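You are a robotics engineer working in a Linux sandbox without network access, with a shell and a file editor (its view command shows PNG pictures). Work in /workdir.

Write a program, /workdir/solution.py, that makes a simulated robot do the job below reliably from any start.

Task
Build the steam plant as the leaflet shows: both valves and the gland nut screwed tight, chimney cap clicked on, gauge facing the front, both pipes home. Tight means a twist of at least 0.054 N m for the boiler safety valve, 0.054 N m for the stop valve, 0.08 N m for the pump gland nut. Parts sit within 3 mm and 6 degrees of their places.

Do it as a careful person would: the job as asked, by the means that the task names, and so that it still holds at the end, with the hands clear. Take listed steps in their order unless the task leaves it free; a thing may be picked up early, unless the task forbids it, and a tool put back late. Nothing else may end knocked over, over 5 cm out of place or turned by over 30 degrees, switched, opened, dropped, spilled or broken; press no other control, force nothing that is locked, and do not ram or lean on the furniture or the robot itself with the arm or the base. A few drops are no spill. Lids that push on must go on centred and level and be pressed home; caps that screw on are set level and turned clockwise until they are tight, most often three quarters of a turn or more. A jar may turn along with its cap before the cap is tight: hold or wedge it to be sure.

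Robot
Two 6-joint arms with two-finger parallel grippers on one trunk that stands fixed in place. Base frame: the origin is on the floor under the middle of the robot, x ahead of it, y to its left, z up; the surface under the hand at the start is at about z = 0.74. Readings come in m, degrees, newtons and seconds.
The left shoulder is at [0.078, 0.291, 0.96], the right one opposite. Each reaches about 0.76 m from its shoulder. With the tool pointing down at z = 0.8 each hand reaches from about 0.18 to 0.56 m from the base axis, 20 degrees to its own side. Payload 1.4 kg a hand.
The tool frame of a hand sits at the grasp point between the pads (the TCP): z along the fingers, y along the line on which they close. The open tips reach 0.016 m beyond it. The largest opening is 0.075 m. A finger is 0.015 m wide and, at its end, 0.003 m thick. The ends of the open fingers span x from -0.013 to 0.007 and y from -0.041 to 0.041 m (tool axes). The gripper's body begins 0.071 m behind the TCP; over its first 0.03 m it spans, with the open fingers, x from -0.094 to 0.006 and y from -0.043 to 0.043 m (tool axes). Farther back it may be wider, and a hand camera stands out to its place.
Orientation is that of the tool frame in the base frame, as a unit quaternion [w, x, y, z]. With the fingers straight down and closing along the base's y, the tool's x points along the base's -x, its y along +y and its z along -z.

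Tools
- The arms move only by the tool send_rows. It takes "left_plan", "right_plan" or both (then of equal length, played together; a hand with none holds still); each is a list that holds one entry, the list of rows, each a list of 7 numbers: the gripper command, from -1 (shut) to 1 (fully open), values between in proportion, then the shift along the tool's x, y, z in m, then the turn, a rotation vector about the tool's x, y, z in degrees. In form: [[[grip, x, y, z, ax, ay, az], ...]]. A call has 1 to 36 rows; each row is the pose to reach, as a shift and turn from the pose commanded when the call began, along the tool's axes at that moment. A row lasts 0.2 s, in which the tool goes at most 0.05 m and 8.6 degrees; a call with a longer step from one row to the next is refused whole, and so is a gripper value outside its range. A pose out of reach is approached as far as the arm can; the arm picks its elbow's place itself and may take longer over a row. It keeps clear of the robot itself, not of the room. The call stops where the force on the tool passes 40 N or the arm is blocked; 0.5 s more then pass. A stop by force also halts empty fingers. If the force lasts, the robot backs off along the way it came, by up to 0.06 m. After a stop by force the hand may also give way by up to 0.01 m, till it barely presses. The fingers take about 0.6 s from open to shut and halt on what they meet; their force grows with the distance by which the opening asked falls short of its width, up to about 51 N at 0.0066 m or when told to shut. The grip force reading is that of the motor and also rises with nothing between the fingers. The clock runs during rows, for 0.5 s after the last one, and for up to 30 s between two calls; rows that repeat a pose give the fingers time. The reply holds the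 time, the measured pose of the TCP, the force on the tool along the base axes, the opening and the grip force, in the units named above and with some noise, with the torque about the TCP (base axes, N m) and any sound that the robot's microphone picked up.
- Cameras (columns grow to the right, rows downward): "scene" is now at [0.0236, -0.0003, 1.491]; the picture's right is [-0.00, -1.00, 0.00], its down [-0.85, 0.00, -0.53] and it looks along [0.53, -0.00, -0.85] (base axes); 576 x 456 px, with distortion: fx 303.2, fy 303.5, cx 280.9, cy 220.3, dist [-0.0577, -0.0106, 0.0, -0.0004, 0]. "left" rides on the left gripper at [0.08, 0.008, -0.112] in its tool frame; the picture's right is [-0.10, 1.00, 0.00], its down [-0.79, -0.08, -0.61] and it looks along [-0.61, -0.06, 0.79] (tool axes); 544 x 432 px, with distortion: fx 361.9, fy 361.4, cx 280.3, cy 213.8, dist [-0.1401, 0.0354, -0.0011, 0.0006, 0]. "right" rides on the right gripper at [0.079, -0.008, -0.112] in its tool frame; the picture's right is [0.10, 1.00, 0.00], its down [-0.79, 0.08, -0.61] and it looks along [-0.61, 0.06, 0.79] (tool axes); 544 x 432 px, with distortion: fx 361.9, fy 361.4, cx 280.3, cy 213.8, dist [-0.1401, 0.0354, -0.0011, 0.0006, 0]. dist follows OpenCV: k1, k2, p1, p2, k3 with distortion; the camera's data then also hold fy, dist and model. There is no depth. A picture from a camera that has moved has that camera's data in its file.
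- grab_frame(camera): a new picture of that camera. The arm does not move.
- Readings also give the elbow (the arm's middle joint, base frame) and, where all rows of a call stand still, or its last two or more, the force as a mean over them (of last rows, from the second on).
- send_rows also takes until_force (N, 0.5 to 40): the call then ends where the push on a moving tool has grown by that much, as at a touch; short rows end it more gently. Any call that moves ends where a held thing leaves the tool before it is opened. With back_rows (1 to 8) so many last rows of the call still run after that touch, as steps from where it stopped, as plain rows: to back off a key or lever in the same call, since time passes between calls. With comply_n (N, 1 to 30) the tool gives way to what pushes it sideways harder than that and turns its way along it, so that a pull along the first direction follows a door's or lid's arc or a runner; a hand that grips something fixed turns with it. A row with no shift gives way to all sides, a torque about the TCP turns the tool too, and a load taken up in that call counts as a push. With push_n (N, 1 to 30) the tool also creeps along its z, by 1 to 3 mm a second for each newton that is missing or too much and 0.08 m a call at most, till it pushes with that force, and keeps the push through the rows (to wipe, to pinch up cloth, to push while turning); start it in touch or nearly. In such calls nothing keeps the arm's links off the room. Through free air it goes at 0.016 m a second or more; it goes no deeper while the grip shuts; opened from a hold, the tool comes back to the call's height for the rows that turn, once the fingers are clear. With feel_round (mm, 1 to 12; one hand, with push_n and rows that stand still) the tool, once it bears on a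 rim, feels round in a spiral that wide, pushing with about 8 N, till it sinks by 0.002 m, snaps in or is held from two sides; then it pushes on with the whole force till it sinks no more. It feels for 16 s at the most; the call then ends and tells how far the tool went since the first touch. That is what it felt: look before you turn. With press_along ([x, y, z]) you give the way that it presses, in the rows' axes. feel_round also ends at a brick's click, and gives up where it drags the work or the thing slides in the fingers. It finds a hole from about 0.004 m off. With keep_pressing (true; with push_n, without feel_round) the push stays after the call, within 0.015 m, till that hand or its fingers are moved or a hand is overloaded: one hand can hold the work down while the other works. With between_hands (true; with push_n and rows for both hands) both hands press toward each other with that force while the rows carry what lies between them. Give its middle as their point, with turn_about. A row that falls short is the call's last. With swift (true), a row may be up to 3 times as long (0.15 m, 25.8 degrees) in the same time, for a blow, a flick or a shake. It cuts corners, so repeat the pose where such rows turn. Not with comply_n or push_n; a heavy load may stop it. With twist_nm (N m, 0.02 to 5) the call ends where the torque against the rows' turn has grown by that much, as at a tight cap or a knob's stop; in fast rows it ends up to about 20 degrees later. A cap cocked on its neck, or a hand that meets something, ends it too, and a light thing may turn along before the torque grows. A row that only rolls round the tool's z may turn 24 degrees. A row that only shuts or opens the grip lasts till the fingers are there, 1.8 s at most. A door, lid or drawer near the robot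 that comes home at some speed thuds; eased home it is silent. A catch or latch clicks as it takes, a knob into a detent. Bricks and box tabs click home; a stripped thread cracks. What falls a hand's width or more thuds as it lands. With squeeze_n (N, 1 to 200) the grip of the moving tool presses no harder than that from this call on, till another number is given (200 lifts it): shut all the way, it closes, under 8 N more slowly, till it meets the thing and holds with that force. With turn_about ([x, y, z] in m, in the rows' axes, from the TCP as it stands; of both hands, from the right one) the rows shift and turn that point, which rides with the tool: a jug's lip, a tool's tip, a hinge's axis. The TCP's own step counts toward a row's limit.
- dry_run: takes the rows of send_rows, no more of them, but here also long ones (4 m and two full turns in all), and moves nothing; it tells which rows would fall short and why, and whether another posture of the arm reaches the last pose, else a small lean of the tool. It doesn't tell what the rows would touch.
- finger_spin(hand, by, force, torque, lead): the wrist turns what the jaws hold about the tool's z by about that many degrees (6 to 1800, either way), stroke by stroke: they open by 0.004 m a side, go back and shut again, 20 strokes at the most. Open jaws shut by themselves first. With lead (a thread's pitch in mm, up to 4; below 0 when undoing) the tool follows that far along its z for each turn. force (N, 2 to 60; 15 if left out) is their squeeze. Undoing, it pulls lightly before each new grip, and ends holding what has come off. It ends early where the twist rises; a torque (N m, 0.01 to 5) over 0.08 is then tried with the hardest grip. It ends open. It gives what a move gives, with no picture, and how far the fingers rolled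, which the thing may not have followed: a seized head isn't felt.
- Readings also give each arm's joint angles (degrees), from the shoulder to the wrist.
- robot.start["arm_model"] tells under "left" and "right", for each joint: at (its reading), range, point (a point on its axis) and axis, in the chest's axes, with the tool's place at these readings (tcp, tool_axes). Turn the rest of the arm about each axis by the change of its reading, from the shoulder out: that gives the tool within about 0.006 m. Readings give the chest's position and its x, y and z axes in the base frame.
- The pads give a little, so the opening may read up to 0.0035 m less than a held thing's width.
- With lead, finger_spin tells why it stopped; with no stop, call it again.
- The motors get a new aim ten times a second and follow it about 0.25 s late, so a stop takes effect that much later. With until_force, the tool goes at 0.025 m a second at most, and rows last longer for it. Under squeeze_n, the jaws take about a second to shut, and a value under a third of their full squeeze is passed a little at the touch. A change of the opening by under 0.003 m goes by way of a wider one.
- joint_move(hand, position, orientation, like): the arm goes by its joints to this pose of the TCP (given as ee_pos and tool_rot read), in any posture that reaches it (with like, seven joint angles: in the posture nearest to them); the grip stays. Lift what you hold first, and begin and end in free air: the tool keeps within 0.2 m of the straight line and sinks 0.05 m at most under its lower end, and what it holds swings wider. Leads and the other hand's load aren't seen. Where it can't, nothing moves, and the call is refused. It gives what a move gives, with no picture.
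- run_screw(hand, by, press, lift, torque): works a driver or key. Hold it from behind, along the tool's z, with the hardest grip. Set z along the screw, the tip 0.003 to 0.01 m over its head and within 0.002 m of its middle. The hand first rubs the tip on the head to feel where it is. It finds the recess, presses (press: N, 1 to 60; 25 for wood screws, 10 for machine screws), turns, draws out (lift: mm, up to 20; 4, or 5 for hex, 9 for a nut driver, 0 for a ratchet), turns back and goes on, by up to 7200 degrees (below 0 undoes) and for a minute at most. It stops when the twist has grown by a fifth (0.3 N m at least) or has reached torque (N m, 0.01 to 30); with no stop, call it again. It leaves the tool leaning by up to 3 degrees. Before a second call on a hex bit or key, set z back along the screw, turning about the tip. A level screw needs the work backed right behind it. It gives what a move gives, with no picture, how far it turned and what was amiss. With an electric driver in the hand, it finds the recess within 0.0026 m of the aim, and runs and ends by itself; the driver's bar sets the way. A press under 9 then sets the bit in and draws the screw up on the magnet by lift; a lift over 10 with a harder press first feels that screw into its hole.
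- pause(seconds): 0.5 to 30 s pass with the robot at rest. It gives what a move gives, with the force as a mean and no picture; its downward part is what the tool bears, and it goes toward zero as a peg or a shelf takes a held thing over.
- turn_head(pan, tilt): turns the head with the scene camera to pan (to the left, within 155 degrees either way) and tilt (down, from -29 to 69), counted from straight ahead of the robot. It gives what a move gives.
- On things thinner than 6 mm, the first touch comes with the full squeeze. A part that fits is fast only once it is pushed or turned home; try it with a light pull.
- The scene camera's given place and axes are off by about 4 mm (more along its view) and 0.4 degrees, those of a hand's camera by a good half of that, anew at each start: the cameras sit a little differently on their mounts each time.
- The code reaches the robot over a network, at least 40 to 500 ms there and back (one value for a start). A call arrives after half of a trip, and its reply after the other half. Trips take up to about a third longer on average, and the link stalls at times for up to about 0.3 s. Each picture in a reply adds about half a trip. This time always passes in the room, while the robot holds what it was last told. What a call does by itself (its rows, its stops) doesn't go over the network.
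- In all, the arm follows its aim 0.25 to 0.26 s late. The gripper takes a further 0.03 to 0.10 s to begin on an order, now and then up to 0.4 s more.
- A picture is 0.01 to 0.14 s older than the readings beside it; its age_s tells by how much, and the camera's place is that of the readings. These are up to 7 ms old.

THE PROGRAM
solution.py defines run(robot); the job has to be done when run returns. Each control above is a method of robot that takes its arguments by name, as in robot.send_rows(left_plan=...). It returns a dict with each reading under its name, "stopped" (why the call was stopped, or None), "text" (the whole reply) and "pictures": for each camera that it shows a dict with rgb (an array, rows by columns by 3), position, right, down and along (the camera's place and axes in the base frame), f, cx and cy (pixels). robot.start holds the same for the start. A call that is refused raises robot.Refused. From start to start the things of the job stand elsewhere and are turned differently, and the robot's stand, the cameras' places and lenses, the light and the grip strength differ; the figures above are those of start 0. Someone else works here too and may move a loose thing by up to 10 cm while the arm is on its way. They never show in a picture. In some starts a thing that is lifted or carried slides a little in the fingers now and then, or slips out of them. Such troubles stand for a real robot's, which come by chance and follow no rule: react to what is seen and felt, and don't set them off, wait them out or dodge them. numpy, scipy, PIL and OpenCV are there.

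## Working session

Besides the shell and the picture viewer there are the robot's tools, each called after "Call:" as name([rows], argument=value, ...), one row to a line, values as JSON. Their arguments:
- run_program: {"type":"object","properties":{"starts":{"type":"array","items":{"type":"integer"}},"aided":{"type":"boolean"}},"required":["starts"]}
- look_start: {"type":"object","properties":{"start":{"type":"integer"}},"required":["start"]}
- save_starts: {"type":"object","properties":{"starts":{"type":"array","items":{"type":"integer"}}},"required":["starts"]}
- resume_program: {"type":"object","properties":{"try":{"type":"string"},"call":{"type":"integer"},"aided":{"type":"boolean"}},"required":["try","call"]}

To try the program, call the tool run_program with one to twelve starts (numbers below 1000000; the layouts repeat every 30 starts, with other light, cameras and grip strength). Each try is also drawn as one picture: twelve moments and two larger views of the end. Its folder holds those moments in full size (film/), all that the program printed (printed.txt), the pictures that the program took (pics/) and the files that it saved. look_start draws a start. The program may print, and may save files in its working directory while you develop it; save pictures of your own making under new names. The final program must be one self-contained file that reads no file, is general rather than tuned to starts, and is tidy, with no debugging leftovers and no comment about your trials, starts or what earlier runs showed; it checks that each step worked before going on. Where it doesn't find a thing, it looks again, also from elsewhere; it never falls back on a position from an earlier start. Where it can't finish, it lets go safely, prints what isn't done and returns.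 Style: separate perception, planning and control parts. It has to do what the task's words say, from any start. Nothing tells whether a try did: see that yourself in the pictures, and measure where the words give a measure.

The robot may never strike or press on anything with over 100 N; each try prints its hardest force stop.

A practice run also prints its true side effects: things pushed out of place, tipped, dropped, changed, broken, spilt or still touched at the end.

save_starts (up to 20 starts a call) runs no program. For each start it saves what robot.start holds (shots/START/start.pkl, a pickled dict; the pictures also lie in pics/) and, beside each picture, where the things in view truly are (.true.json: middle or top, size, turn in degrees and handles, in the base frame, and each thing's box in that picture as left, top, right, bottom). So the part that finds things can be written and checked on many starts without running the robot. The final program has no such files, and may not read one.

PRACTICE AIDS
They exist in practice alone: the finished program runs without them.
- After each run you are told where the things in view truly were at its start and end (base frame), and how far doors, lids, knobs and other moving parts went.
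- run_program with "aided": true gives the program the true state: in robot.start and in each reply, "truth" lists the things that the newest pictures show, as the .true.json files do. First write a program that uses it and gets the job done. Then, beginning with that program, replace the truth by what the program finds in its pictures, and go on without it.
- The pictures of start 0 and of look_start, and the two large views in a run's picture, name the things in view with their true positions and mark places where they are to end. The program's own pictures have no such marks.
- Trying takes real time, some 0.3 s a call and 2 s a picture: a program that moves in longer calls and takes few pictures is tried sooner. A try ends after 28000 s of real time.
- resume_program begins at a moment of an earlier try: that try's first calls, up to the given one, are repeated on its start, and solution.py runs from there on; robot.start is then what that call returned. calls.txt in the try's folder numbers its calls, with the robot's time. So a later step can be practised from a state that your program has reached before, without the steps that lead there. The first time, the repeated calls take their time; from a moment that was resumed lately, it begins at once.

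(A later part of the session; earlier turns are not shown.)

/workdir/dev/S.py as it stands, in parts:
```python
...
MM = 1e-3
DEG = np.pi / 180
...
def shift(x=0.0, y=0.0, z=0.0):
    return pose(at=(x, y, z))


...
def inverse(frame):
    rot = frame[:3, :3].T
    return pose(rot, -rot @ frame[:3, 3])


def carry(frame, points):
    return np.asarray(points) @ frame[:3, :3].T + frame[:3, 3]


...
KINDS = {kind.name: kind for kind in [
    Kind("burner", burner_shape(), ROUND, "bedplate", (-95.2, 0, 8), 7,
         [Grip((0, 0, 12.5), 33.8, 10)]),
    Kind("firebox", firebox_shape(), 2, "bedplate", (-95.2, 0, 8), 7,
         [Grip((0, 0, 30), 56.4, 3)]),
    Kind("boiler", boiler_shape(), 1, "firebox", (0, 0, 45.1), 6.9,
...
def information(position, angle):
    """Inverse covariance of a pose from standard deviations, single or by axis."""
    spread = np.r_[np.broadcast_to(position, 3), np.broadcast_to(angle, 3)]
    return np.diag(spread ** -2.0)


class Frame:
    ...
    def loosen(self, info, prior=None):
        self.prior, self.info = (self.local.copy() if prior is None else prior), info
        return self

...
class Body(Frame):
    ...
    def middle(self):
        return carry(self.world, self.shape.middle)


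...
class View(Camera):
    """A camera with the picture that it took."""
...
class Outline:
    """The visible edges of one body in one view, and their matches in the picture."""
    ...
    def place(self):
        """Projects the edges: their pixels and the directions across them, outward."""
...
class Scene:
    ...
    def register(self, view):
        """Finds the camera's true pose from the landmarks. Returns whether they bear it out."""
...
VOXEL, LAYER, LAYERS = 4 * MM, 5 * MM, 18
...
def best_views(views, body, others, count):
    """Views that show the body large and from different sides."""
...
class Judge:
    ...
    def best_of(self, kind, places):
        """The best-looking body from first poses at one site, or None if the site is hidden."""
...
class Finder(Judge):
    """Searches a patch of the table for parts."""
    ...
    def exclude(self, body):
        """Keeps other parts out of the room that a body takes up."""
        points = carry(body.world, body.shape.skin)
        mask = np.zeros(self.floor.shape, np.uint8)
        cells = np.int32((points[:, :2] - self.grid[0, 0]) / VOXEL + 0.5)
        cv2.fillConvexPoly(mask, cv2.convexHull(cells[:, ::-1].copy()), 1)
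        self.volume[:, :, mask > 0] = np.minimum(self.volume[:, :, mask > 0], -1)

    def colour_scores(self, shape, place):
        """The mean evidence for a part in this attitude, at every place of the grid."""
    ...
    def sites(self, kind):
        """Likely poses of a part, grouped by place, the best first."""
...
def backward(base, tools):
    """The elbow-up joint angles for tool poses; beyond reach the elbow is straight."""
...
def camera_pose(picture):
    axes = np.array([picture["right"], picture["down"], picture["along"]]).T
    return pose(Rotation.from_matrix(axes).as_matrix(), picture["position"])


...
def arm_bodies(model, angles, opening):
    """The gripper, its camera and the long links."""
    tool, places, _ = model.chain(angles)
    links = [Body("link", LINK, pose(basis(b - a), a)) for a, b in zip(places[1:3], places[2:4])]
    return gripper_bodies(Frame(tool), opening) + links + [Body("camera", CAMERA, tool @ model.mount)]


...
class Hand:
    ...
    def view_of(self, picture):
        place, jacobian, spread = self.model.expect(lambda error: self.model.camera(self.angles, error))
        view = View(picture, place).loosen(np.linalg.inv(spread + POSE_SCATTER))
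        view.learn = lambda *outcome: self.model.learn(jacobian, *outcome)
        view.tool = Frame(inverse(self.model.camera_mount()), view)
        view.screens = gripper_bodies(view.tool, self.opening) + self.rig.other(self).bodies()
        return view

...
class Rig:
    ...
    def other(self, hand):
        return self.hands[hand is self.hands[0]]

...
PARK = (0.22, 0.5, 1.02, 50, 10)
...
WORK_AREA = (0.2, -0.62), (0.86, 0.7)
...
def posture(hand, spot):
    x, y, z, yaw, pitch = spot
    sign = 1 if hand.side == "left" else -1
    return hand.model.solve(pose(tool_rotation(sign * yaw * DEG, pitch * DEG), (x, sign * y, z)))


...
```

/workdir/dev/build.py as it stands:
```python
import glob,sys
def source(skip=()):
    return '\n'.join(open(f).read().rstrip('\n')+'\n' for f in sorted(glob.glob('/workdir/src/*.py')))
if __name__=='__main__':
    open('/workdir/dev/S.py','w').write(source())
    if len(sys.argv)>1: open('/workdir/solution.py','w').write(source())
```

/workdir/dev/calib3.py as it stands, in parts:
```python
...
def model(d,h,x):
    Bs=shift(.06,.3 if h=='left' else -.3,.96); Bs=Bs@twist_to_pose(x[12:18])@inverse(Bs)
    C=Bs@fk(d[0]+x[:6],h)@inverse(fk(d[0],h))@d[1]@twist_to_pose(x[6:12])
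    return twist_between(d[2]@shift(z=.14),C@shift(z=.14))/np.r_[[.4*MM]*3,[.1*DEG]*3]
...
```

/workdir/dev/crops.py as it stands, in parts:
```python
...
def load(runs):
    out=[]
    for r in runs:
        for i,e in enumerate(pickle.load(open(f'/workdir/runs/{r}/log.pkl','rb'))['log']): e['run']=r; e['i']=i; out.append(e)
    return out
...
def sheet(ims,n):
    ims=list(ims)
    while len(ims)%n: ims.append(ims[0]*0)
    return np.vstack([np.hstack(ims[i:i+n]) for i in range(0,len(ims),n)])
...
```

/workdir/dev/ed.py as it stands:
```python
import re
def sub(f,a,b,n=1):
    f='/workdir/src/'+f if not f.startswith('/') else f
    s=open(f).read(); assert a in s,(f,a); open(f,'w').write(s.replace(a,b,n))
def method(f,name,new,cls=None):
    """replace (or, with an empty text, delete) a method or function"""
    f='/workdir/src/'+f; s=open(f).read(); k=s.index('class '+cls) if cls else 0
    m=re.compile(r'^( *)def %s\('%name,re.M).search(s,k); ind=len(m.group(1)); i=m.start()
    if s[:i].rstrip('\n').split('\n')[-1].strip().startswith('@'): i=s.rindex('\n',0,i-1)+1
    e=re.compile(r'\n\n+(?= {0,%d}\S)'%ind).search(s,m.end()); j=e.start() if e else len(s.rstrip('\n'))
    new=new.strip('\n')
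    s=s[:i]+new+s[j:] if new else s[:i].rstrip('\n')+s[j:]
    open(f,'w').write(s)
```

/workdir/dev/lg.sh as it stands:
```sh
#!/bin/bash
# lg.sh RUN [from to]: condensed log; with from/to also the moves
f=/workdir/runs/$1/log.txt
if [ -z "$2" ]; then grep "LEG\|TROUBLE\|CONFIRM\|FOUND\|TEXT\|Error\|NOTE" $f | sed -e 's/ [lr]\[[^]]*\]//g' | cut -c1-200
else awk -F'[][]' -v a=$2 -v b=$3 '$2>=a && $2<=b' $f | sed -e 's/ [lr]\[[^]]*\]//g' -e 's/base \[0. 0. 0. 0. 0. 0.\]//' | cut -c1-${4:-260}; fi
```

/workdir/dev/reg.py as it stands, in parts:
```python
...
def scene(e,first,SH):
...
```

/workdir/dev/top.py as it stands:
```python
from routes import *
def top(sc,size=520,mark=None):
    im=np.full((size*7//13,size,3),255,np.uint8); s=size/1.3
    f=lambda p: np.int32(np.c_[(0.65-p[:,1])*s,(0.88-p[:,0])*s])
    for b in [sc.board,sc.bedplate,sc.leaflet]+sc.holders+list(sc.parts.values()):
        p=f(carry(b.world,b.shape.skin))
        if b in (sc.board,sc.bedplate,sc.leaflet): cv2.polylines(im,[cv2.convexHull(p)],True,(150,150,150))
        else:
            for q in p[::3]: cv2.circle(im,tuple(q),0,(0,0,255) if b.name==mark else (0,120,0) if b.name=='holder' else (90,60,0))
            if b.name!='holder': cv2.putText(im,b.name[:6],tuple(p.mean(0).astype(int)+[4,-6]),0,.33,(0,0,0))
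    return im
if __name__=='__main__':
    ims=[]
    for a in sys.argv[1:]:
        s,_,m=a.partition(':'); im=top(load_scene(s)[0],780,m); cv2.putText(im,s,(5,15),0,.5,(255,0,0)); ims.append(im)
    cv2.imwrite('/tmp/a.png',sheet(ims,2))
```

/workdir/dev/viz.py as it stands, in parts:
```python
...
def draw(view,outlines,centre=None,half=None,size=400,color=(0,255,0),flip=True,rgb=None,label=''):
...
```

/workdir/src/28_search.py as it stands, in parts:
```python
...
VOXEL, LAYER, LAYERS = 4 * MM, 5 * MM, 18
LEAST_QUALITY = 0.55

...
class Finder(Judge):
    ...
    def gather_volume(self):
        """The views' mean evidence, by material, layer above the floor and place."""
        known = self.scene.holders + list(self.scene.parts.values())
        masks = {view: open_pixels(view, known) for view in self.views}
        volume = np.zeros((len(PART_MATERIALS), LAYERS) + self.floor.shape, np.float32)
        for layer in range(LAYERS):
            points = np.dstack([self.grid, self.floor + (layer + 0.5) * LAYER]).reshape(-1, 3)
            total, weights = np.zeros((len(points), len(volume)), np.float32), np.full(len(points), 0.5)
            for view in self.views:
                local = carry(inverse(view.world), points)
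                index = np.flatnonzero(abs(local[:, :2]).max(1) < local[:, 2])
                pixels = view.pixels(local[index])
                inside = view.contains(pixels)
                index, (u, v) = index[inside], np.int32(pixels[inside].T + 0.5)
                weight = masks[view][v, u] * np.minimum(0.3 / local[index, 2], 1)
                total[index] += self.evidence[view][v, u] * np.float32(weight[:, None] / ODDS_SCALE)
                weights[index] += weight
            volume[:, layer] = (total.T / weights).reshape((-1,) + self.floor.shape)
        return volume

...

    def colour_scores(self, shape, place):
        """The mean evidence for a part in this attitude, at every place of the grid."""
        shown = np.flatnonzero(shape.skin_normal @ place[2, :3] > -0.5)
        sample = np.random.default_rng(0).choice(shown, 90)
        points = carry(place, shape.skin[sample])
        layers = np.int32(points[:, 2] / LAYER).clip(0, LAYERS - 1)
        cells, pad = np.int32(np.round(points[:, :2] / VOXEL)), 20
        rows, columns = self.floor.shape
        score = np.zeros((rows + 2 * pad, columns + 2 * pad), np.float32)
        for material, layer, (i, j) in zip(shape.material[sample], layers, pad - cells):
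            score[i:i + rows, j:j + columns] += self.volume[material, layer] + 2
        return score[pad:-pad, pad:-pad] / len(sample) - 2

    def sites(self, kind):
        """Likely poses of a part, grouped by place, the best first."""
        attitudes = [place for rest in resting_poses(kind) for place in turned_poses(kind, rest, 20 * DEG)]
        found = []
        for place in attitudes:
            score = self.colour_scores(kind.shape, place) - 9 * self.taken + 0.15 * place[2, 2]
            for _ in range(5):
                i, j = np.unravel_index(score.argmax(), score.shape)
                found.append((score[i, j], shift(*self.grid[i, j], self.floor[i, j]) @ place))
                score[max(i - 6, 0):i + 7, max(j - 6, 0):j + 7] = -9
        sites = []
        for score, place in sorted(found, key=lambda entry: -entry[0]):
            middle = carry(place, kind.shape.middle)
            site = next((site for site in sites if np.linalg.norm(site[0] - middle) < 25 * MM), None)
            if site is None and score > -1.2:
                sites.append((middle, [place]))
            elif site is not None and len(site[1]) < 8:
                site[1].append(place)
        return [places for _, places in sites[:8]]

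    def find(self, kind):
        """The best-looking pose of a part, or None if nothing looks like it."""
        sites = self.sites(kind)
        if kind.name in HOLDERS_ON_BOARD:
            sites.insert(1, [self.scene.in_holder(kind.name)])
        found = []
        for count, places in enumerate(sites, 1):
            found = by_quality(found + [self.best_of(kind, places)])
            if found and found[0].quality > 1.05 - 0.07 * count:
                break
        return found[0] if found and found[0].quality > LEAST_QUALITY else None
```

```bash
cd /workdir; bash dev/lg.sh 023_start15 484 526 120 | grep -v "^\[[0-9]*\] 2 r gap 35"; ls runs/023_start15/m | grep gland
```

```text
[484] 20 r gap 22.6 F[-2. -1. 1.] off[1. 0.2 2.2] rot[-0.2 0.2 0.6] 
[486] measure gland nut q 0.81 in hand [0.2 -0.1 -0.5] [-0.3 0.4 0.3] base [0.1 0.1 0. -0.1 -0. 0.] [0.75, 0.67] r gap 2
[487] 1 r gap 23.2 F[-1. -0. 2.] off[0.2 0.2 2.7] rot[-0. 0.9 0.6] 
[488] 12 r gap 23.2 F[3. 3. 1.] off[1.5 1.3 3.3] rot[0.3 1.1 -87.5] 
[488] stroke end [-0.08 -0.01 0.04] lag [1.4 -0.6 0.5] 
[489] 2 r gap 23.2 F[-4. -3. -2.] off[0.9 1.7 2.7] rot[0.1 1.2 -87.4] 
[490] 1 r gap 35.1 F[-3. -2. -1.] off[1.4 2.3 4.1] rot[0.2 1.2 -87.4] 
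[491] 22 r gap 35.1 F[-4. -2. -1.] off[-0.8 1.2 2.3] rot[0.1 0.2 72.] 
[492] 1 r gap 23.5 F[-2. -1. 0.] off[0.4 1. 1.3] rot[0.4 -0.3 72.2] 
[493] 21 r gap 23.5 F[-6. -4. -0.] off[-0.4 2.6 1.] rot[0.1 0.5 -87.7] 
[493] stroke end [0.03 0.02 0.04] lag [0.5 0.1 0.3] 
[494] 2 r gap 23.5 F[2. 1. 0.] off[-0.5 3.1 1.1] rot[0.1 0.6 -87.6] 
[495] 1 r gap 35.4 F[-0. -0. 0.] off[-0.3 2.9 1.] rot[0.1 0.7 -87.7] 
[496] 22 r gap 35.4 F[2. 1. -1.] off[-0.1 1.4 2.9] rot[0.2 -0.2 72.1] 
[497] 1 r gap 23.2 F[2. 2. 0.] off[1.1 1. -0.3] rot[0.3 -0.5 72.2] 
[498] 21 r gap 23.2 F[5. 5. 0.] off[0.2 1.5 0.2] rot[0.4 0.9 -87.8] 
[498] stroke end [-0.02 -0.03 0.03] lag [1. 0.1 0.2] 
[499] 2 r gap 23.2 F[-3. -2. -1.] off[0.2 1.3 -0.6] rot[0.4 1. -87.9] 
[500] 1 r gap 35.4 F[-0. -0. -0.] off[0.3 1.3 -0.5] rot[0.4 1. -87.9] 
[501] 22 r gap 35.4 F[-6. -3. -1.] off[1. -0.1 1.2] rot[0.1 -0.2 72.1] 
[502] 1 r gap 23.5 F[0. 0. 0.] off[1.1 0.7 -2.2] rot[0.4 -0.3 72.4] 
[503] 21 r gap 23.5 F[-3. -4. -0.] off[-1.1 2. -2.3] rot[0.3 0.7 -87.8] 
[503] stroke end [0.1 -0.02 0.06] lag [0.7 0.1 0.2] 
[504] 2 r gap 23.5 F[2. 1. 2.] off[0.1 1.3 -2.7] rot[0.4 0.7 -88.] 
[505] 1 r gap 35.7 F[1. 1. 1.] off[-0.7 2.6 -2.2] rot[0.5 0.7 -87.8] 
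[506] 22 r gap 35.7 F[-6. -4. -1.] off[0.1 -0.7 0.4] rot[0.1 0.1 72.1] 
[507] 1 r gap 23.2 F[0. 1. 0.] off[1.8 0. 0.6] rot[0.4 -0.4 72.2] 
[508] 21 r gap 23.2 F[-6. -4. -3.] off[-0.6 2.6 0.5] rot[0.3 0.9 -87.8] 
[508] stroke end [0.03 0.04 0.05] lag [0.8 0.2 0.2] 
[509] 2 r gap 23.2 F[1. 2. 1.] off[-0.7 3.2 0.3] rot[0.4 1.1 -87.8] 
[510] 1 r gap 35.4 F[-1. -0. 0.] off[-0.7 3.1 0.3] rot[0.3 1.1 -87.8] 
[511] 22 r gap 35.4 F[-3. -2. -0.] off[0.3 -0.3 1.] rot[-0.1 -0.1 71.9] 
[512] 1 r gap 23.5 F[-3. -1. -0.] off[1. 1. -1.2] rot[0.3 -0.1 72.1] 
[513] 21 r gap 23.5 F[-5. -4. -0.] off[-0.1 2. -1.5] rot[0. 1. -87.6] 
[513] stroke end [0.05 -0.06 0.04] lag [0.7 0.4 0.4] 
[514] 2 r gap 23.5 F[1. 1. -0.] off[0.7 2.1 -1.1] rot[0.2 1.1 -87.6] 
[515] 1 r gap 35.4 F[1. 0. 0.] off[0.8 2.1 -1.1] rot[0.2 1.1 -87.6] 
[516] 22 r gap 35.4 F[-7. -3. -1.] off[0.8 0. 0.3] rot[0.1 -0.1 71.9] 
[517] 1 r gap 23.2 F[-1. -1. -0.] off[1.4 0.2 -2.5] rot[0.3 -0.1 72.2] 
[518] 21 r gap 23.2 F[-0. 0. 0.] off[-1.5 2.7 -2.2] rot[0.5 0.8 -87.5] 
[518] stroke end [0.04 -0.05 0.04] lag [0.9 -0. 0.5] 
[519] 2 r gap 23.2 F[-2. -3. 1.] off[-1.5 3.4 -2.6] rot[0.4 0.9 -87.4] 
[520] 1 r gap 35.4 F[-1. -1. -0.] off[-0.9 2.6 -2.4] rot[0.5 0.9 -87.6] 
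[521] 22 r gap 35.4 F[3. 2. -0.] off[1. 0.1 -0.5] rot[0.1 -0.2 72.1] 
[522] 1 r gap 23.5 F[1. 1. 0.] off[1.1 1.3 -2.3] rot[0.4 -0.4 72.1] 
[523] TEXT ['stopped in row 21 (right hand): the held thing left the tool; the commanded pose is now the measured one'] 
[523] TROUBLE in send the right arm fell short: stopped in row 21 (right hand): the held thing left the tool; the comman
[523] TROUBLE the right arm fell short: stopped in row 21 (right hand): the held thing left the tool; the commanded pose
[523] END calls 523 pics 120 sim 940s real 939s waiting 852s cpu 54s 
[524] 2 r gap 0.0 F[-2. -1. -1.] off[-3.6 8.2 3.7] rot[1.1 1.9 -87.5] 
[525] 1 r gap 35.1 F[2. 2. 0.] tcp-part[0.6 1.1 -0.8] 
[526] 3 r gap 35.1 F[-3. -2. -0.] tcp-part[-5.9 7.7 26.7] 
[526] NOTE trouble: the right arm does not reach 
[526] NOTE trouble: the right arm fell short: stopped in row 21 (right hand): the held thing left the tool; the commande
[526] === LEG gland nut left final pick 8@-40 put 10@0 width 23 
523_gland_nut.jpg
529_gland_nut.jpg
541_gland_nut.jpg
725_gland_nut.jpg
```

```bash
cd /workdir; bash dev/lg.sh 023_start6 | grep -i "ram\b" | head -12; ls runs/023_start6/m | grep ram | head -4; ls runs/023_start0/m | grep ram | head -3; cd dev; python3 top.py 6:ram 24:ram 29:pump 0:ram
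```

```text
[38] NOTE found {'ram': np.float64(0.59)} missing [] 
[1041] === LEG ram right [0.39 -0.24 0.75] pick 3@171 put 5@90 width 22 
[1045] TROUBLE the ram is not where it was TRUE [0.566, -0.379, 0.783] yaw 76.0 tilt 0 z [0.74, 0.826] 
[1049] NOTE trouble: the ram is not where it was 
[1095] FOUND ram [298.84 -603.96 748.1] q 0.69 TRUE [0.566, -0.379, 0.783] yaw 76.0 tilt 0 z [0.74, 0.826] 
[1095] === LEG ram right [0.39 -0.24 0.75] pick 15@176 put 15@-90 width 10 
[1097] TROUBLE the ram is not where it was TRUE [0.566, -0.379, 0.783] yaw 76.0 tilt 0 z [0.74, 0.826] 
[1097] NOTE trouble: the ram is not where it was 
[1143] FOUND ram [301.28 -603.66 748.66] q 0.69 TRUE [0.566, -0.379, 0.783] yaw 76.0 tilt 0 z [0.74, 0.826] 
[1143] === LEG ram right [0.39 -0.24 0.75] pick 8@174 put 5@-90 width 10 
[1147] TROUBLE the ram is not where it was TRUE [0.566, -0.379, 0.783] yaw 76.0 tilt 0 z [0.74, 0.826] 
[1151] NOTE trouble: the ram is not where it was 
1045_ram.jpg
1097_ram.jpg
1147_ram.jpg
1201_ram.jpg
1085_ram.jpg
1139_ram.jpg
1187_ram.jpg
```

View /tmp/a.png

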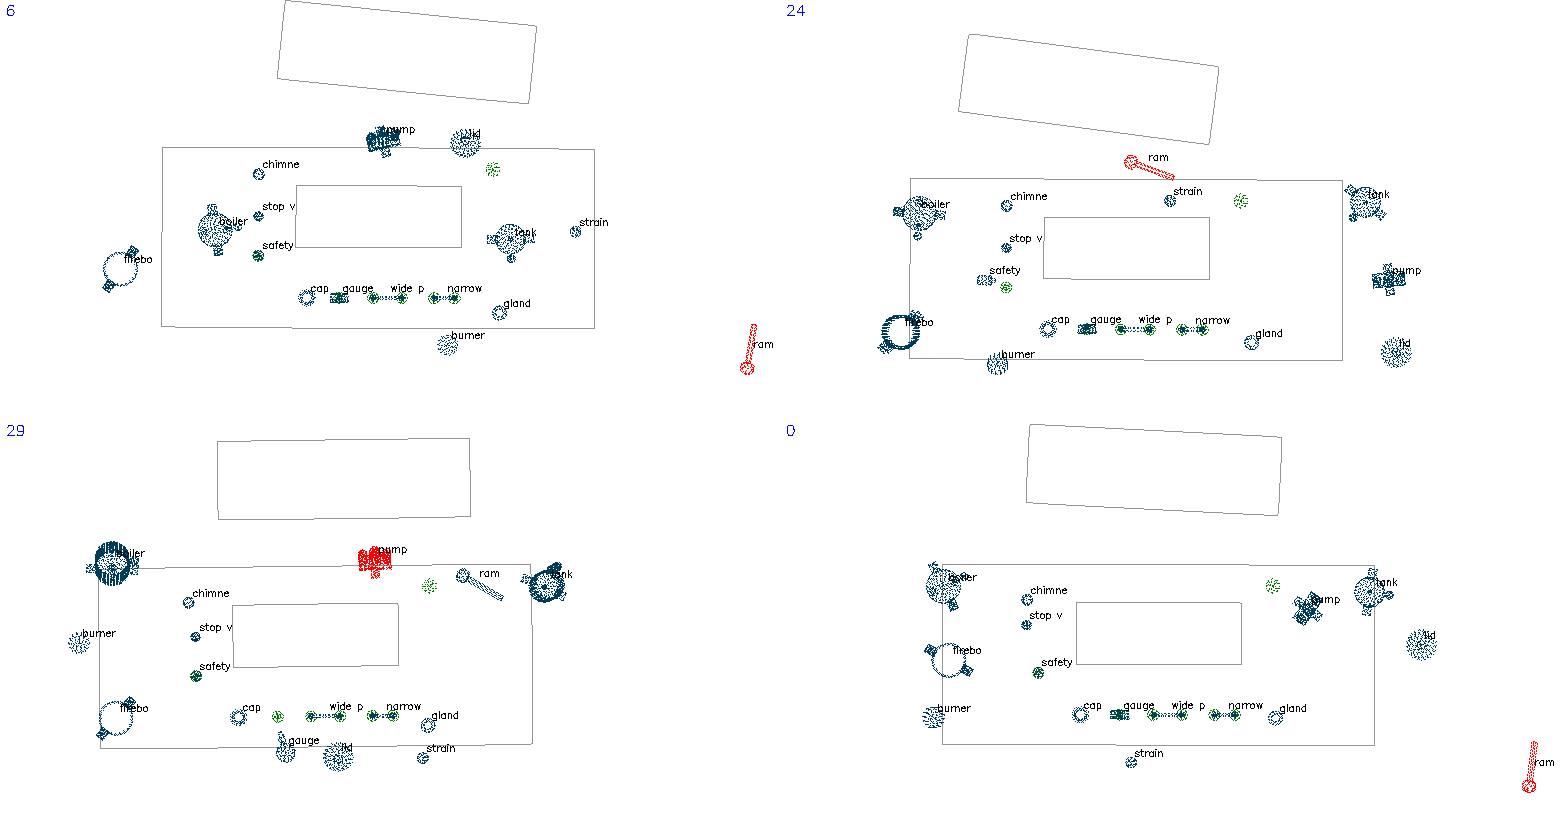

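```bash
cd /workdir; ls -d runs/010_* runs/02[23]_*| tr '\n' ' '; cat dev/rec.py dev/det.py dev/replay.py dev/detall.sh dev/why.py; cat src/24_colour.py; ls runs/023_start6/pics | head -5
```

```text
runs/010_start1 runs/010_start10 runs/010_start12 runs/010_start15 runs/010_start2 runs/010_start20 runs/010_start21 runs/010_start24 runs/010_start29 runs/010_start3 runs/010_start8 runs/010_start9 runs/022_start39 runs/022_start69 runs/023_start0 runs/023_start12 runs/023_start13 runs/023_start15 runs/023_start3 runs/023_start6 runs/023_start7 runs/023_start9 """wraps the robot: logs calls, keeps truth and pictures"""
import pickle,time,numpy as np,cv2
class Rec:
    def __init__(s,robot,keep=True):
        s._r=robot; s.start=robot.start; s.Refused=robot.Refused; s.log=[]; s.truth={}; s.n=0; s.keep=keep; s._up(robot.start)
    def _up(s,r):
        for t in r.get('truth',[]): s.truth[t['name']]=t
    def __getattr__(s,name):
        def f(**k):
            r=getattr(s._r,name)(**k); s._up(r); s.n+=1
            if s.keep: s.log.append((name,k,r))
            return r
        return f
    def save(s,**extra): pickle.dump(dict(start=s.start,log=s.log,truth=s.truth,**extra),open('rec.pkl','wb'))
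from replay import *
from label import to_world
ORDER='boiler,firebox,tank,pump,wide pipe,narrow pipe,lid,chimney,ram,gauge,burner,strainer,cap,gland nut,stop valve,safety valve'.split(',')
TN={v.replace('_',' ').replace('nut','gland nut'):k for k,v in NAMES.items()}
def bbox_c(b): p=carry(b.world,b.shape.hull); return (p.min(0)+p.max(0))/2
if __name__=='__main__':
  for s in sys.argv[1:]:
    r,rig,sc,vs=survey(f'/workdir/runs/010_start{s}/rec.pkl'); W=to_world(r,sc); t0=time.time()
    F=Finder(sc,vs,(.2,-.56),(.86,.68)); line=f'{s} vol {time.time()-t0:.1f}'; ims=[]
    for n in ORDER:
        t0=time.time(); b=F.find(KINDS[n]); q=b and b.quality; t=r['truth'].get(TN[n])
        if b is None: line+=f' | {n} NONE'; continue
        sc.parts[n]=b; F.exclude(b); e=np.linalg.norm(carry(W,t['centre'])-carry(b.world,b.shape.middle))*1e3 if t else -1; tilt=np.arccos(b.world[2,2])/DEG
        k=KINDS[n].symmetry; ye=wrap((heading(b.world[:3,0])-t['yaw']*DEG)*k)/k/DEG if t and k and tilt<45 else 0
        bad=e>2.5 or e<0 or abs(tilt-t['tilt'])>4 or abs(ye)>3 or q<.7
        line+=f" | {n} {q:.2f} {time.time()-t0:.1f}s"+(f" !!e{e:.1f} t{tilt:.0f}/{t and t['tilt']} y{ye:.0f}" if bad else '')
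        if bad:
            for v in best_views(vs,b,[],2): ims.append(draw(v,[Outline(v,b)],b.middle,b.shape.radius*1.5,200,label=f'{s} {n}'))
    print(line,flush=True)
    if ims: cv2.imwrite(f'/tmp/det{s}.png',sheet(ims,8))
"""offline replay of survey logs"""
import sys; sys.path.insert(0,'/workdir/dev')
from viz import *
import pickle,glob,time
class Fake:
    Refused=KeyError
    def __init__(s,start): s.start=start
def survey(f,verbose=False):
    r=pickle.load(open(f,'rb')); rig=Rig(Fake(r['start'])); views=[]; scene=None
    for h in rig.hands: h.find_mount()
    for name,k,rep in r['log'][:r['n']]:
        if name!='grab_frame':
            for h in rig.hands: h.read(rep)
            continue
        pic=rep['pictures'][k['camera']]; t=time.time()
        if k['camera']=='scene':
            v=View(pic,camera_pose(pic)).loosen(information(5*MM,.5*DEG)); v.screens=[b for h in rig.hands for b in h.bodies()]
            if scene is None: scene=Scene.from_overview(v); v.local=v.prior.copy()
        else: v=rig.hands[k['camera']=='right'].view_of(pic)
        p=v.local.copy(); v.good=scene.register(v); v.name=k['camera']; c=twist_between(p,v.local); views.append(v)
        if verbose: print(k['camera'],v.good,c[:3]*1e3,c[3:]/DEG,round(time.time()-t,2))
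    return r,rig,scene,views
if __name__=='__main__':
    for f in sorted(glob.glob('/workdir/runs/010_start*/rec.pkl')):
        r,rig,sc,vs=survey(f,f.endswith('start9/rec.pkl')); c=np.array(r['truth']['wide copper pipe']['centre'])+[.1,.015,0]
        print(f.split('/')[-2],''.join('.x'[not v.good] for v in vs),(sc.board.world[:2,3]-c[:2])*1e3,round(heading(sc.board.world[:3,0])/DEG,2),[h.model.error[MOUNT][:3]*1e3 for h in rig.hands])
cd /workdir/dev; rm -f /tmp/det*.png; python3 det.py 1 2 3 8 10 12 > /tmp/d1 & python3 det.py 9 15 20 21 24 29 >/tmp/d2; wait
cat /tmp/d1 /tmp/d2 | tr '|' '\n' | grep -E '!!|NONE|vol| 0\.[0-7][0-9] ' | tr '\n' '|'
python3 - <<'F'
import cv2,glob
from crops import sheet
t=[]
for f in sorted(glob.glob('/tmp/det*.png')):
    im=cv2.imread(f); t+=[im[y:y+200,x:x+200] for y in range(0,im.shape[0],200) for x in range(0,1600,200) if im[y:y+200,x:x+200].any()]
cv2.imwrite('/tmp/a.png',sheet(t,8))
F
from det import *
from types import SimpleNamespace as NS
cases=[(1,'safety valve'),(1,'pump'),(1,'strainer'),(2,'safety valve'),(3,'gauge'),(8,'ram'),(10,'tank'),(15,'gauge'),(21,'boiler'),(21,'strainer'),(24,'safety valve'),(24,'ram'),(29,'gauge'),(29,'pump'),(29,'ram')]
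ims=[]
for s,n in cases:
    sc,ms=pickle.load(open(f'/tmp/scene{s}.pkl','rb')); hands=[NS(model=m) for m in ms]
    for k in KINDS.values():
        if k.name==n: break
        sc.parts[k.name].local=sc.seat_of(k)
    b=sc.parts[n]; R=Router(sc,hands,k); st=Station(b.world,sc.lift_for(b)); R.price(st); sp=Space(sc,[b])
    o=f'{s} {n} at {b.middle} tilt {np.arccos(b.world[2,2])/DEG:.0f} head {heading(b.world[:3,2])/DEG:.0f} yaw {heading(b.world[:3,0])/DEG:.0f}'
    for h,p in zip(hands,st.prices):
        i=np.flatnonzero(np.isfinite(p)); T=b.world@R.grasps.poses[i]
        if len(i):
            m,hh=sp.measure(T,gripper_cloud(h.model,open_for(R.grasps.width[i[0]])))
            o+=f' | reach {len(i)} floorok {(hh>.0008).sum()} max h {hh.max()*1e3:.1f} roomok {(m>0).sum()}'
        else: o+=' | no reach'
    print(o)
    im=np.full((300,300,3),255,np.uint8)
    for x in [sc.bedplate]+sp.things+[b]:
        P=carry(x.world,x.shape.skin); uv=(150-(P[:,[1,0]]-b.middle[[1,0]])*1000).astype(int)
        for (u,v),z in zip(uv,P[:,2]):
            if 0<=u<300 and 0<=v<300: im[v,u]=(0,0,255) if x is b else (int(min(255,(z-.74)*2500)),0,0)
    cv2.putText(im,f'{s} {n}',(3,14),0,.45,(0,120,0),1); ims.append(im)
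cv2.imwrite('/tmp/a.png',sheet(ims,5))

# =============================================================================
# Perception: what the colours of a picture speak for
# =============================================================================

# Brightness, redness and yellowness as logarithms, taken against the board's colour:
# for each material their means, spreads and correlations.
TONES = {
    BRASS: ((-0.26, 0.20, 0.47), (0.24, 0.06, 0.15), (-0.5, -0.5, 0.7)),
    COPPER: ((-0.37, 0.39, 0.26), (0.26, 0.14, 0.11), (-0.6, -0.6, 0.8)),
    BRONZE: ((-0.58, 0.36, 0.37), (0.19, 0.09, 0.10), (-0.6, -0.6, 0.85)),
    LAGGING: ((-0.96, 0.50, 0.34), (0.18, 0.08, 0.10), (-0.3, 0.2, 0.1)),
    BLACK: ((-1.20, 0.07, 0.00), (0.26, 0.06, 0.08), (0.0, 0.1, 0.7)),
    STEEL: ((0.04, 0.09, -0.02), (0.26, 0.07, 0.08), (-0.5, -0.5, 0.5)),
    MESH: ((-0.50, 0.08, 0.01), (0.15, 0.06, 0.06), (-0.2, -0.2, 0.8)),
    WHITE: ((0.22, 0.08, 0.01), (0.14, 0.03, 0.06), (0.0, 0.0, 0.7)),
    RED: ((-0.59, 0.88, 0.07), (0.17, 0.23, 0.06), (-0.6, -0.5, -0.1)),
    ENAMEL: ((-0.67, 0.82, 0.00), (0.11, 0.15, 0.03), (-0.2, -0.3, 0.0)),
    MAT: ((-0.03, 0.00, 0.00), (0.12, 0.03, 0.03), (-0.6, -0.7, 0.8)),
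    TABLE: ((0.08, 0.17, 0.18), (0.11, 0.03, 0.03), (-0.5, -0.4, 0.7)),
}
SURROUNDINGS = ((-0.02, 0, 0), (0.09, 0.02, 0.02), (-0.3, -0.3, 0.4))
TONE_AXES = np.float32([[1 / 3, 1 / 3, 1 / 3], [1, -1, 0], [0, 1, -1]]).T
PART_MATERIALS = range(RED + 1)
ODDS_SCALE = 50
USUAL_MAT = (145.0, 148.0, 128.0)


def tones(colours):
    return np.log(np.float32(colours) + 10) @ TONE_AXES


def likelihood(tone, mean, spread, links):
    """A heavy-tailed density of tones."""
    ab, ac, bc = links
    root = np.linalg.cholesky(np.array([[1, ab, ac], [ab, 1, bc], [ac, bc, 1]]) * np.outer(spread, spread))
    white = (tone - np.float32(mean)) @ np.float32(np.linalg.inv(root).T)
    return (1 + dot(white, white) / 5) ** -4 / np.float32(np.diag(root).prod())


def cover(mask, view, body):
    """Blanks a body's convex outline in a mask."""
    points = carry(inverse(view.world) @ body.world, body.shape.skin)
    points = points[points[:, 2] > 0.02]
    if len(points) > 2:
        outline = cv2.convexHull(np.int32(view.pixels(points).clip(-3000, 3000)))
        cv2.fillConvexPoly(mask, outline, 0)
        cv2.polylines(mask, [outline], True, 0, 5)


def colour_evidence(view, scene):
    """For each pixel and material, the log odds that a part of that material shows there."""
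    mat = scene.mat_tone(view)
    tone = tones(view.image) - mat
    window = 2 * int(0.07 * view.focal[0] / (view.world[2, 3] - TABLE_HEIGHT)) + 1
    around = tones(cv2.medianBlur(view.image, min(window, 151))) - mat
    ground = likelihood(tone - around, *SURROUNDINGS) + 0.3 * sum(
        likelihood(tone, *TONES[material]) for material in (MAT, TABLE))
    plate = np.ones(tone.shape[:2], np.uint8)
    cover(plate, view, scene.bedplate)
    ground += likelihood(tone, *TONES[ENAMEL]) * (1 - plate)
    odds = np.stack([likelihood(tone, *TONES[material]) for material in PART_MATERIALS], -1)
    any_part = odds.mean(-1, keepdims=True) + 0.05
    odds = (odds + 0.08 * any_part) / (0.25 * ground[..., None] + 0.4 * any_part)
    return np.int8(np.log(odds).clip(-2, 2) * ODDS_SCALE)


def open_pixels(view, bodies):
    """The mask of pixels that neither the robot nor one of the bodies takes up."""
    mask = np.ones(view.size[::-1], np.uint8)
    for body in view.screens + bodies:
        cover(mask, view, body)
    return mask
000_left.json
000_left.png
000_right.json
000_right.png
000_scene.json
```

```bash
cd /workdir/dev; cat > resurvey.py <<'EOF'
"""rebuild the survey views of a run from its saved pictures"""
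from harness import *
import json
def resurvey(run):
    f=min(glob.glob(f'/workdir/runs/{run}/m/ck*.pkl'),key=lambda f:int(f.split('ck')[-1][:-4])); n=int(f.split('ck')[-1][:-4])
    B,k=pickle.load(open(f,'rb')); sc=B.scene; vs=[]; H={h.side:h for h in B.rig.hands}
    for p in sorted(glob.glob(f'/workdir/runs/{run}/pics/*.png'))[4:4+16]:
        pic=json.load(open(p[:-4]+'.json')); pic['rgb']=cv2.imread(p)[...,::-1].copy(); cam=p.split('_')[-1][:-4]
        if cam=='scene':
            v=View(pic,camera_pose(pic)).loosen(information(5*MM,.5*DEG)); v.screens=[b for h in B.rig.hands for b in arm_bodies(h.model,posture(h,PARK),0)]
        else:
            h=H[cam]; o=B.rig.other(h); o.angles=posture(o,PARK); h.opening=0; h.angles=backward(h.model.base,camera_pose(pic)@inverse(h.model.mount)); v=h.view_of(pic)
        v.good=sc.register(v); vs.append(v)
    return B,vs
if __name__=='__main__':
    B,vs=resurvey(sys.argv[1]); sc=B.scene; name=sys.argv[2]; print([int(v.good) for v in vs]); k=KINDS[name]
    sc.parts.pop(name,None); F=Finder(sc,vs,*WORK_AREA)
    for b in sc.parts.values(): F.exclude(b)
    ims=[]
    for pl in F.sites(k):
        b=F.best_of(k,pl); print(carry(pl[0],k.shape.middle).round(3),round(pl[0][2,2],1),b and (b.middle.round(3),round(b.quality,2)))
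    if len(sys.argv)>3:
        xy=np.array(eval(sys.argv[3])); b=F.best_of(k,[shift(*xy,.74)]); print('true',b.middle,b.quality)
        s=F.colour_scores(k.shape,np.eye(4)); i,j=np.int32((xy-F.grid[0,0])/VOXEL+.5); print(s[i-2:i+3,j-2:j+3].round(2),s.max())
        for v in best_views(vs,b,[],5): ims.append(draw(v,[Outline(v,b)],b.middle,b.shape.radius*1.5,260))
        cv2.imwrite('/tmp/a.png',sheet(ims,5))
EOF
python3 resurvey.py 023_start6 ram "(0.566,-0.379)"; python3 resurvey.py 023_start0 ram; grep -m1 "TROUBLE the ram" ../runs/023_start0/log.txt
```

```text
[1, 1, 1, 1, 1, 1, 1, 1, 1, 1, 1, 1, 1, 1, 1, 1]
[ 0.29 -0.61  0.75] 0.1 (array([ 0.3 , -0.6 ,  0.75]), np.float64(0.66))
[ 0.28 -0.58  0.75] 0.1 (array([ 0.28, -0.58,  0.75]), np.float64(0.47))
[0.74 0.15 0.78] 1.0 (array([0.76, 0.14, 0.78]), np.float64(0.36))
[0.72 0.02 0.75] 0.1 (array([0.73, 0.03, 0.75]), np.float64(0.61))
[ 0.71 -0.01  0.75] 0.1 (array([0.72, 0.  , 0.75]), np.float64(0.66))
[0.73 0.03 0.78] 1.0 (array([0.77, 0.01, 0.78]), np.float64(0.21))
[0.74 0.11 0.78] 1.0 (array([0.76, 0.09, 0.78]), np.float64(0.35))
[ 0.27 -0.53  0.75] 0.1 (array([ 0.28, -0.55,  0.76]), np.float64(0.39))
true [ 0.56 -0.38  0.78] 0.9440163871778814
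[[-0.98 -0.82 -0.63 -0.52 -0.66]
 [-0.74 -0.4  -0.2  -0.26 -0.61]
 [-0.6  -0.3  -0.2  -0.34 -0.77]
 [-0.62 -0.44 -0.4  -0.58 -0.93]
 [-0.75 -0.72 -0.74 -0.85 -1.07]] 0.47168398
[1, 1, 1, 1, 1, 0, 1, 1, 1, 1, 1, 1, 1, 1, 1, 1]
[ 0.3  -0.61  0.75] 0.1 (array([ 0.3 , -0.6 ,  0.75]), np.float64(0.72))
[ 0.29 -0.58  0.75] 0.1 (array([ 0.29, -0.56,  0.75]), np.float64(0.38))
[0.73 0.06 0.78] 1.0 (array([0.73, 0.07, 0.78]), np.float64(0.25))
[0.28 0.46 0.75] 0.1 (array([0.29, 0.47, 0.75]), np.float64(0.36))
[0.74 0.22 0.78] 1.0 (array([0.75, 0.23, 0.78]), np.float64(0.34))
[ 0.72 -0.05  0.78] 1.0 (array([ 0.73, -0.06,  0.78]), np.float64(0.44))
[ 0.79 -0.18  0.78] 1.0 (array([ 0.8 , -0.18,  0.79]), np.float64(0.25))
[0.67 0.02 0.78] 1.0 (array([0.67, 0.02, 0.78]), np.float64(0.97))
[1139] TROUBLE the ram is not where it was TRUE [0.664, 0.023, 0.783] yaw 2.0 tilt 0 z [0.74, 0.826] 
```

View /tmp/a.png

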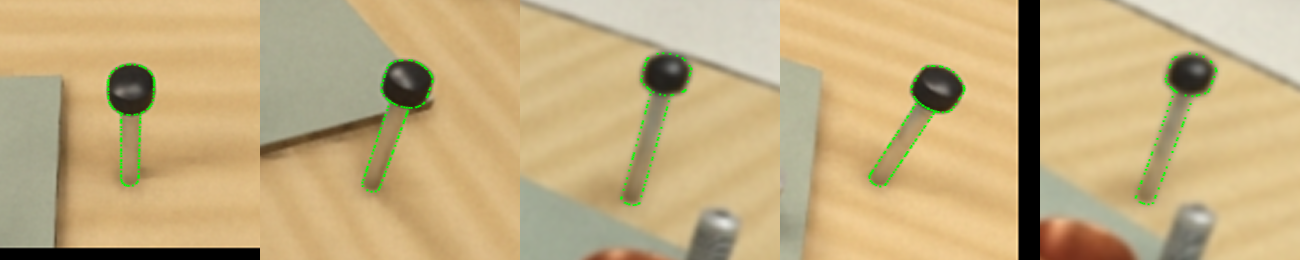

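```bash
cd /workdir/dev; cat > /tmp/e.py <<'EOF'
from ed import *
method('28_search.py','colour_scores','''
    def colour_scores(self, shape, place):
        """The evidence for a part in this attitude at every place of the grid; all its materials count."""
        shown = np.flatnonzero(shape.skin_normal @ place[2, :3] > -0.5)
        sample = np.random.default_rng(0).choice(shown, 90)
        points, materials = carry(place, shape.skin[sample]), shape.material[sample]
        weights = np.bincount(materials)[materials] ** -0.7
        layers = np.int32(points[:, 2] / LAYER).clip(0, LAYERS - 1)
        cells, pad = np.int32(np.round(points[:, :2] / VOXEL)), 20
        rows, columns = self.floor.shape
        score = np.zeros((rows + 2 * pad, columns + 2 * pad), np.float32)
        for material, layer, (i, j), weight in zip(materials, layers, pad - cells, weights / weights.sum()):
            score[i:i + rows, j:j + columns] += (self.volume[material, layer] + 2) * np.float32(weight)
        return score[pad:-pad, pad:-pad] - 2
''')
sub('28_search.py','known = self.scene.holders + list(self.scene.parts.values())','known = [self.scene.leaflet, *self.scene.holders, *self.scene.parts.values()]')
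sub('28_search.py','for _ in range(5):','for _ in range(8):')
sub('28_search.py','sites[:8]','sites[:16]')
sub('28_search.py','found[0].quality > 1.05 - 0.07 * count','found[0].quality > max(1.05 - 0.07 * count, SURE_QUALITY)')
sub('28_search.py','LEAST_QUALITY = 0.55','LEAST_QUALITY, SURE_QUALITY = 0.55, 0.75')
EOF
PYTHONPATH=. python3 /tmp/e.py; python3 build.py; python3 resurvey.py 023_start6 ram | head -7; python3 resurvey.py 023_start0 ram | head -7; grep -n "def leaflet_shape" -A8 ../src/12_parts.py; bash detall.sh
```

```text
[1, 1, 1, 1, 1, 1, 1, 1, 1, 1, 1, 1, 1, 1, 1, 1]
[ 0.29 -0.61  0.75] 0.1 (array([ 0.3 , -0.6 ,  0.75]), np.float64(0.66))
[ 0.28 -0.58  0.75] 0.1 (array([ 0.28, -0.58,  0.75]), np.float64(0.47))
[ 0.27 -0.53  0.75] 0.1 (array([ 0.28, -0.55,  0.76]), np.float64(0.39))
[0.69 0.   0.78] 1.0 (array([0.68, 0.01, 0.78]), np.float64(0.2))
[ 0.71 -0.17  0.78] 1.0 (array([ 0.71, -0.16,  0.78]), np.float64(0.22))
[ 0.71 -0.13  0.78] 1.0 (array([ 0.71, -0.13,  0.78]), np.float64(0.22))
[1, 1, 1, 1, 1, 0, 1, 1, 1, 1, 1, 1, 1, 1, 1, 1]
[ 0.3  -0.61  0.75] 0.1 (array([ 0.3 , -0.6 ,  0.75]), np.float64(0.72))
[ 0.29 -0.58  0.75] 0.1 (array([ 0.29, -0.56,  0.75]), np.float64(0.38))
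[0.28 0.46 0.75] 0.1 (array([0.29, 0.47, 0.75]), np.float64(0.36))
[0.29 0.52 0.75] 0.1 (array([0.29, 0.52, 0.75]), np.float64(0.53))
[ 0.72 -0.1   0.78] 1.0 (array([ 0.71, -0.1 ,  0.78]), np.float64(0.22))
[ 0.72 -0.07  0.78] 1.0 (array([ 0.71, -0.07,  0.78]), np.float64(0.19))
39:def leaflet_shape(half_width=210, back=130, top=274):
40-    side = [(0, 0), (back, top), (back, 0)]
41-    corners = [(x, y, z) for x in (-half_width, half_width) for y, z in side]
42-    return Shape(6 * MM, 3.5 * MM).convex(WHITE, corners, crease=0).done()
43-
44-
45-def holder_shape(radius=9.1, bore=4.1, top=11.3):
46-    return Shape().tube(WOOD, radius, bore, 0, top, floor=3).done()
47-
1 vol 3.7 |2 vol 3.8 |3 vol 3.6 |8 vol 3.6 | ram 0.86 0.7s !!e2.5 t82/85 y0 | gauge 1.00 0.9s !!e2.0 t82/71 y0 |10 vol 3.5 |12 vol 3.7 |9 vol 3.7 |15 vol 3.9 |20 vol 3.9 |21 vol 3.7 | tank 0.79 3.4s !!e4.8 t1/0 y-0 | strainer 0.79 0.9s !!e4.9 t89/90 y0 |24 vol 3.6 | ram 0.89 0.7s !!e1.1 t89/85 y0 |29 vol 3.7 |
```

```bash
cd /workdir/dev; cat > t3.py <<'EOF'
from resurvey import *
np.set_printoptions(precision=1,suppress=True,linewidth=200)
B,vs=resurvey('023_start6'); sc=B.scene; k=KINDS['ram']
sc.parts.pop('ram'); F=Finder(sc,vs,*WORK_AREA)
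b=F.best_of(k,[shift(.566,-.379,.74)]); xy=b.middle[:2]
i,j=np.int32((xy-F.grid[0,0])/VOXEL+.5)
print(F.volume[STEEL,:,i,j]); print(F.volume[BLACK,:,i,j]); print(F.volume[BLACK,15,i-3:i+4,j])
s=F.colour_scores(k.shape,np.eye(4)); print(s[i-1:i+2,j-1:j+2])
s=s-9*F.taken
im=np.uint8(np.clip((s+1.5)*120,0,255))[::-1,::-1]
b2=np.uint8(np.clip((F.volume[BLACK,15]+2)*64,0,255))[::-1,::-1]
b3=np.uint8(np.clip((F.volume[STEEL,4]+2)*64,0,255))[::-1,::-1]
cv2.imwrite('/tmp/a.png',cv2.resize(np.hstack([im,b2,b3]),None,fx=1.5,fy=1.5))
print([(carry(p[0],k.shape.middle).round(2)) for p in F.sites(k)])
EOF
python3 t3.py
```

```text
[-0.4 -0.7 -1.2 -1.4 -1.5 -1.3 -1.1 -0.7 -0.   0.2  0.9  0.4 -0.1 -1.1 -0.4 -0.7 -1.3 -0.5]
[-1.3 -1.5 -1.7 -1.8 -1.8 -1.8 -1.7 -1.7 -1.6 -1.5 -1.5 -0.5  1.2  1.8  0.9  1.4  1.8  1.3]
[1.5 1.8 0.3 1.4 1.8 1.8 0.3]
[[-0.3 -0.1 -0.2]
 [-0.2 -0.1 -0.3]
 [-0.4 -0.3 -0.5]]
[array([ 0.3, -0.6,  0.8]), array([ 0.3, -0.6,  0.8]), array([ 0.3, -0.5,  0.8]), array([ 0.3, -0.1,  0.8]), array([0.5, 0.3, 0.8]), array([0.5, 0.3, 0.8]), array([0.5, 0.3, 0.8]), array([0.5, 0.3, 0.8]), array([0.6, 0. , 0.8]), array([0.6, 0. , 0.8]), array([ 0.7, -0. ,  0.8]), array([0.7, 0. , 0.8]), array([ 0.3, -0.4,  0.8]), array([0.3, 0.5, 0.8]), array([ 0.3, -0.5,  0.8]), array([0.5, 0.3, 0.8])]
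```

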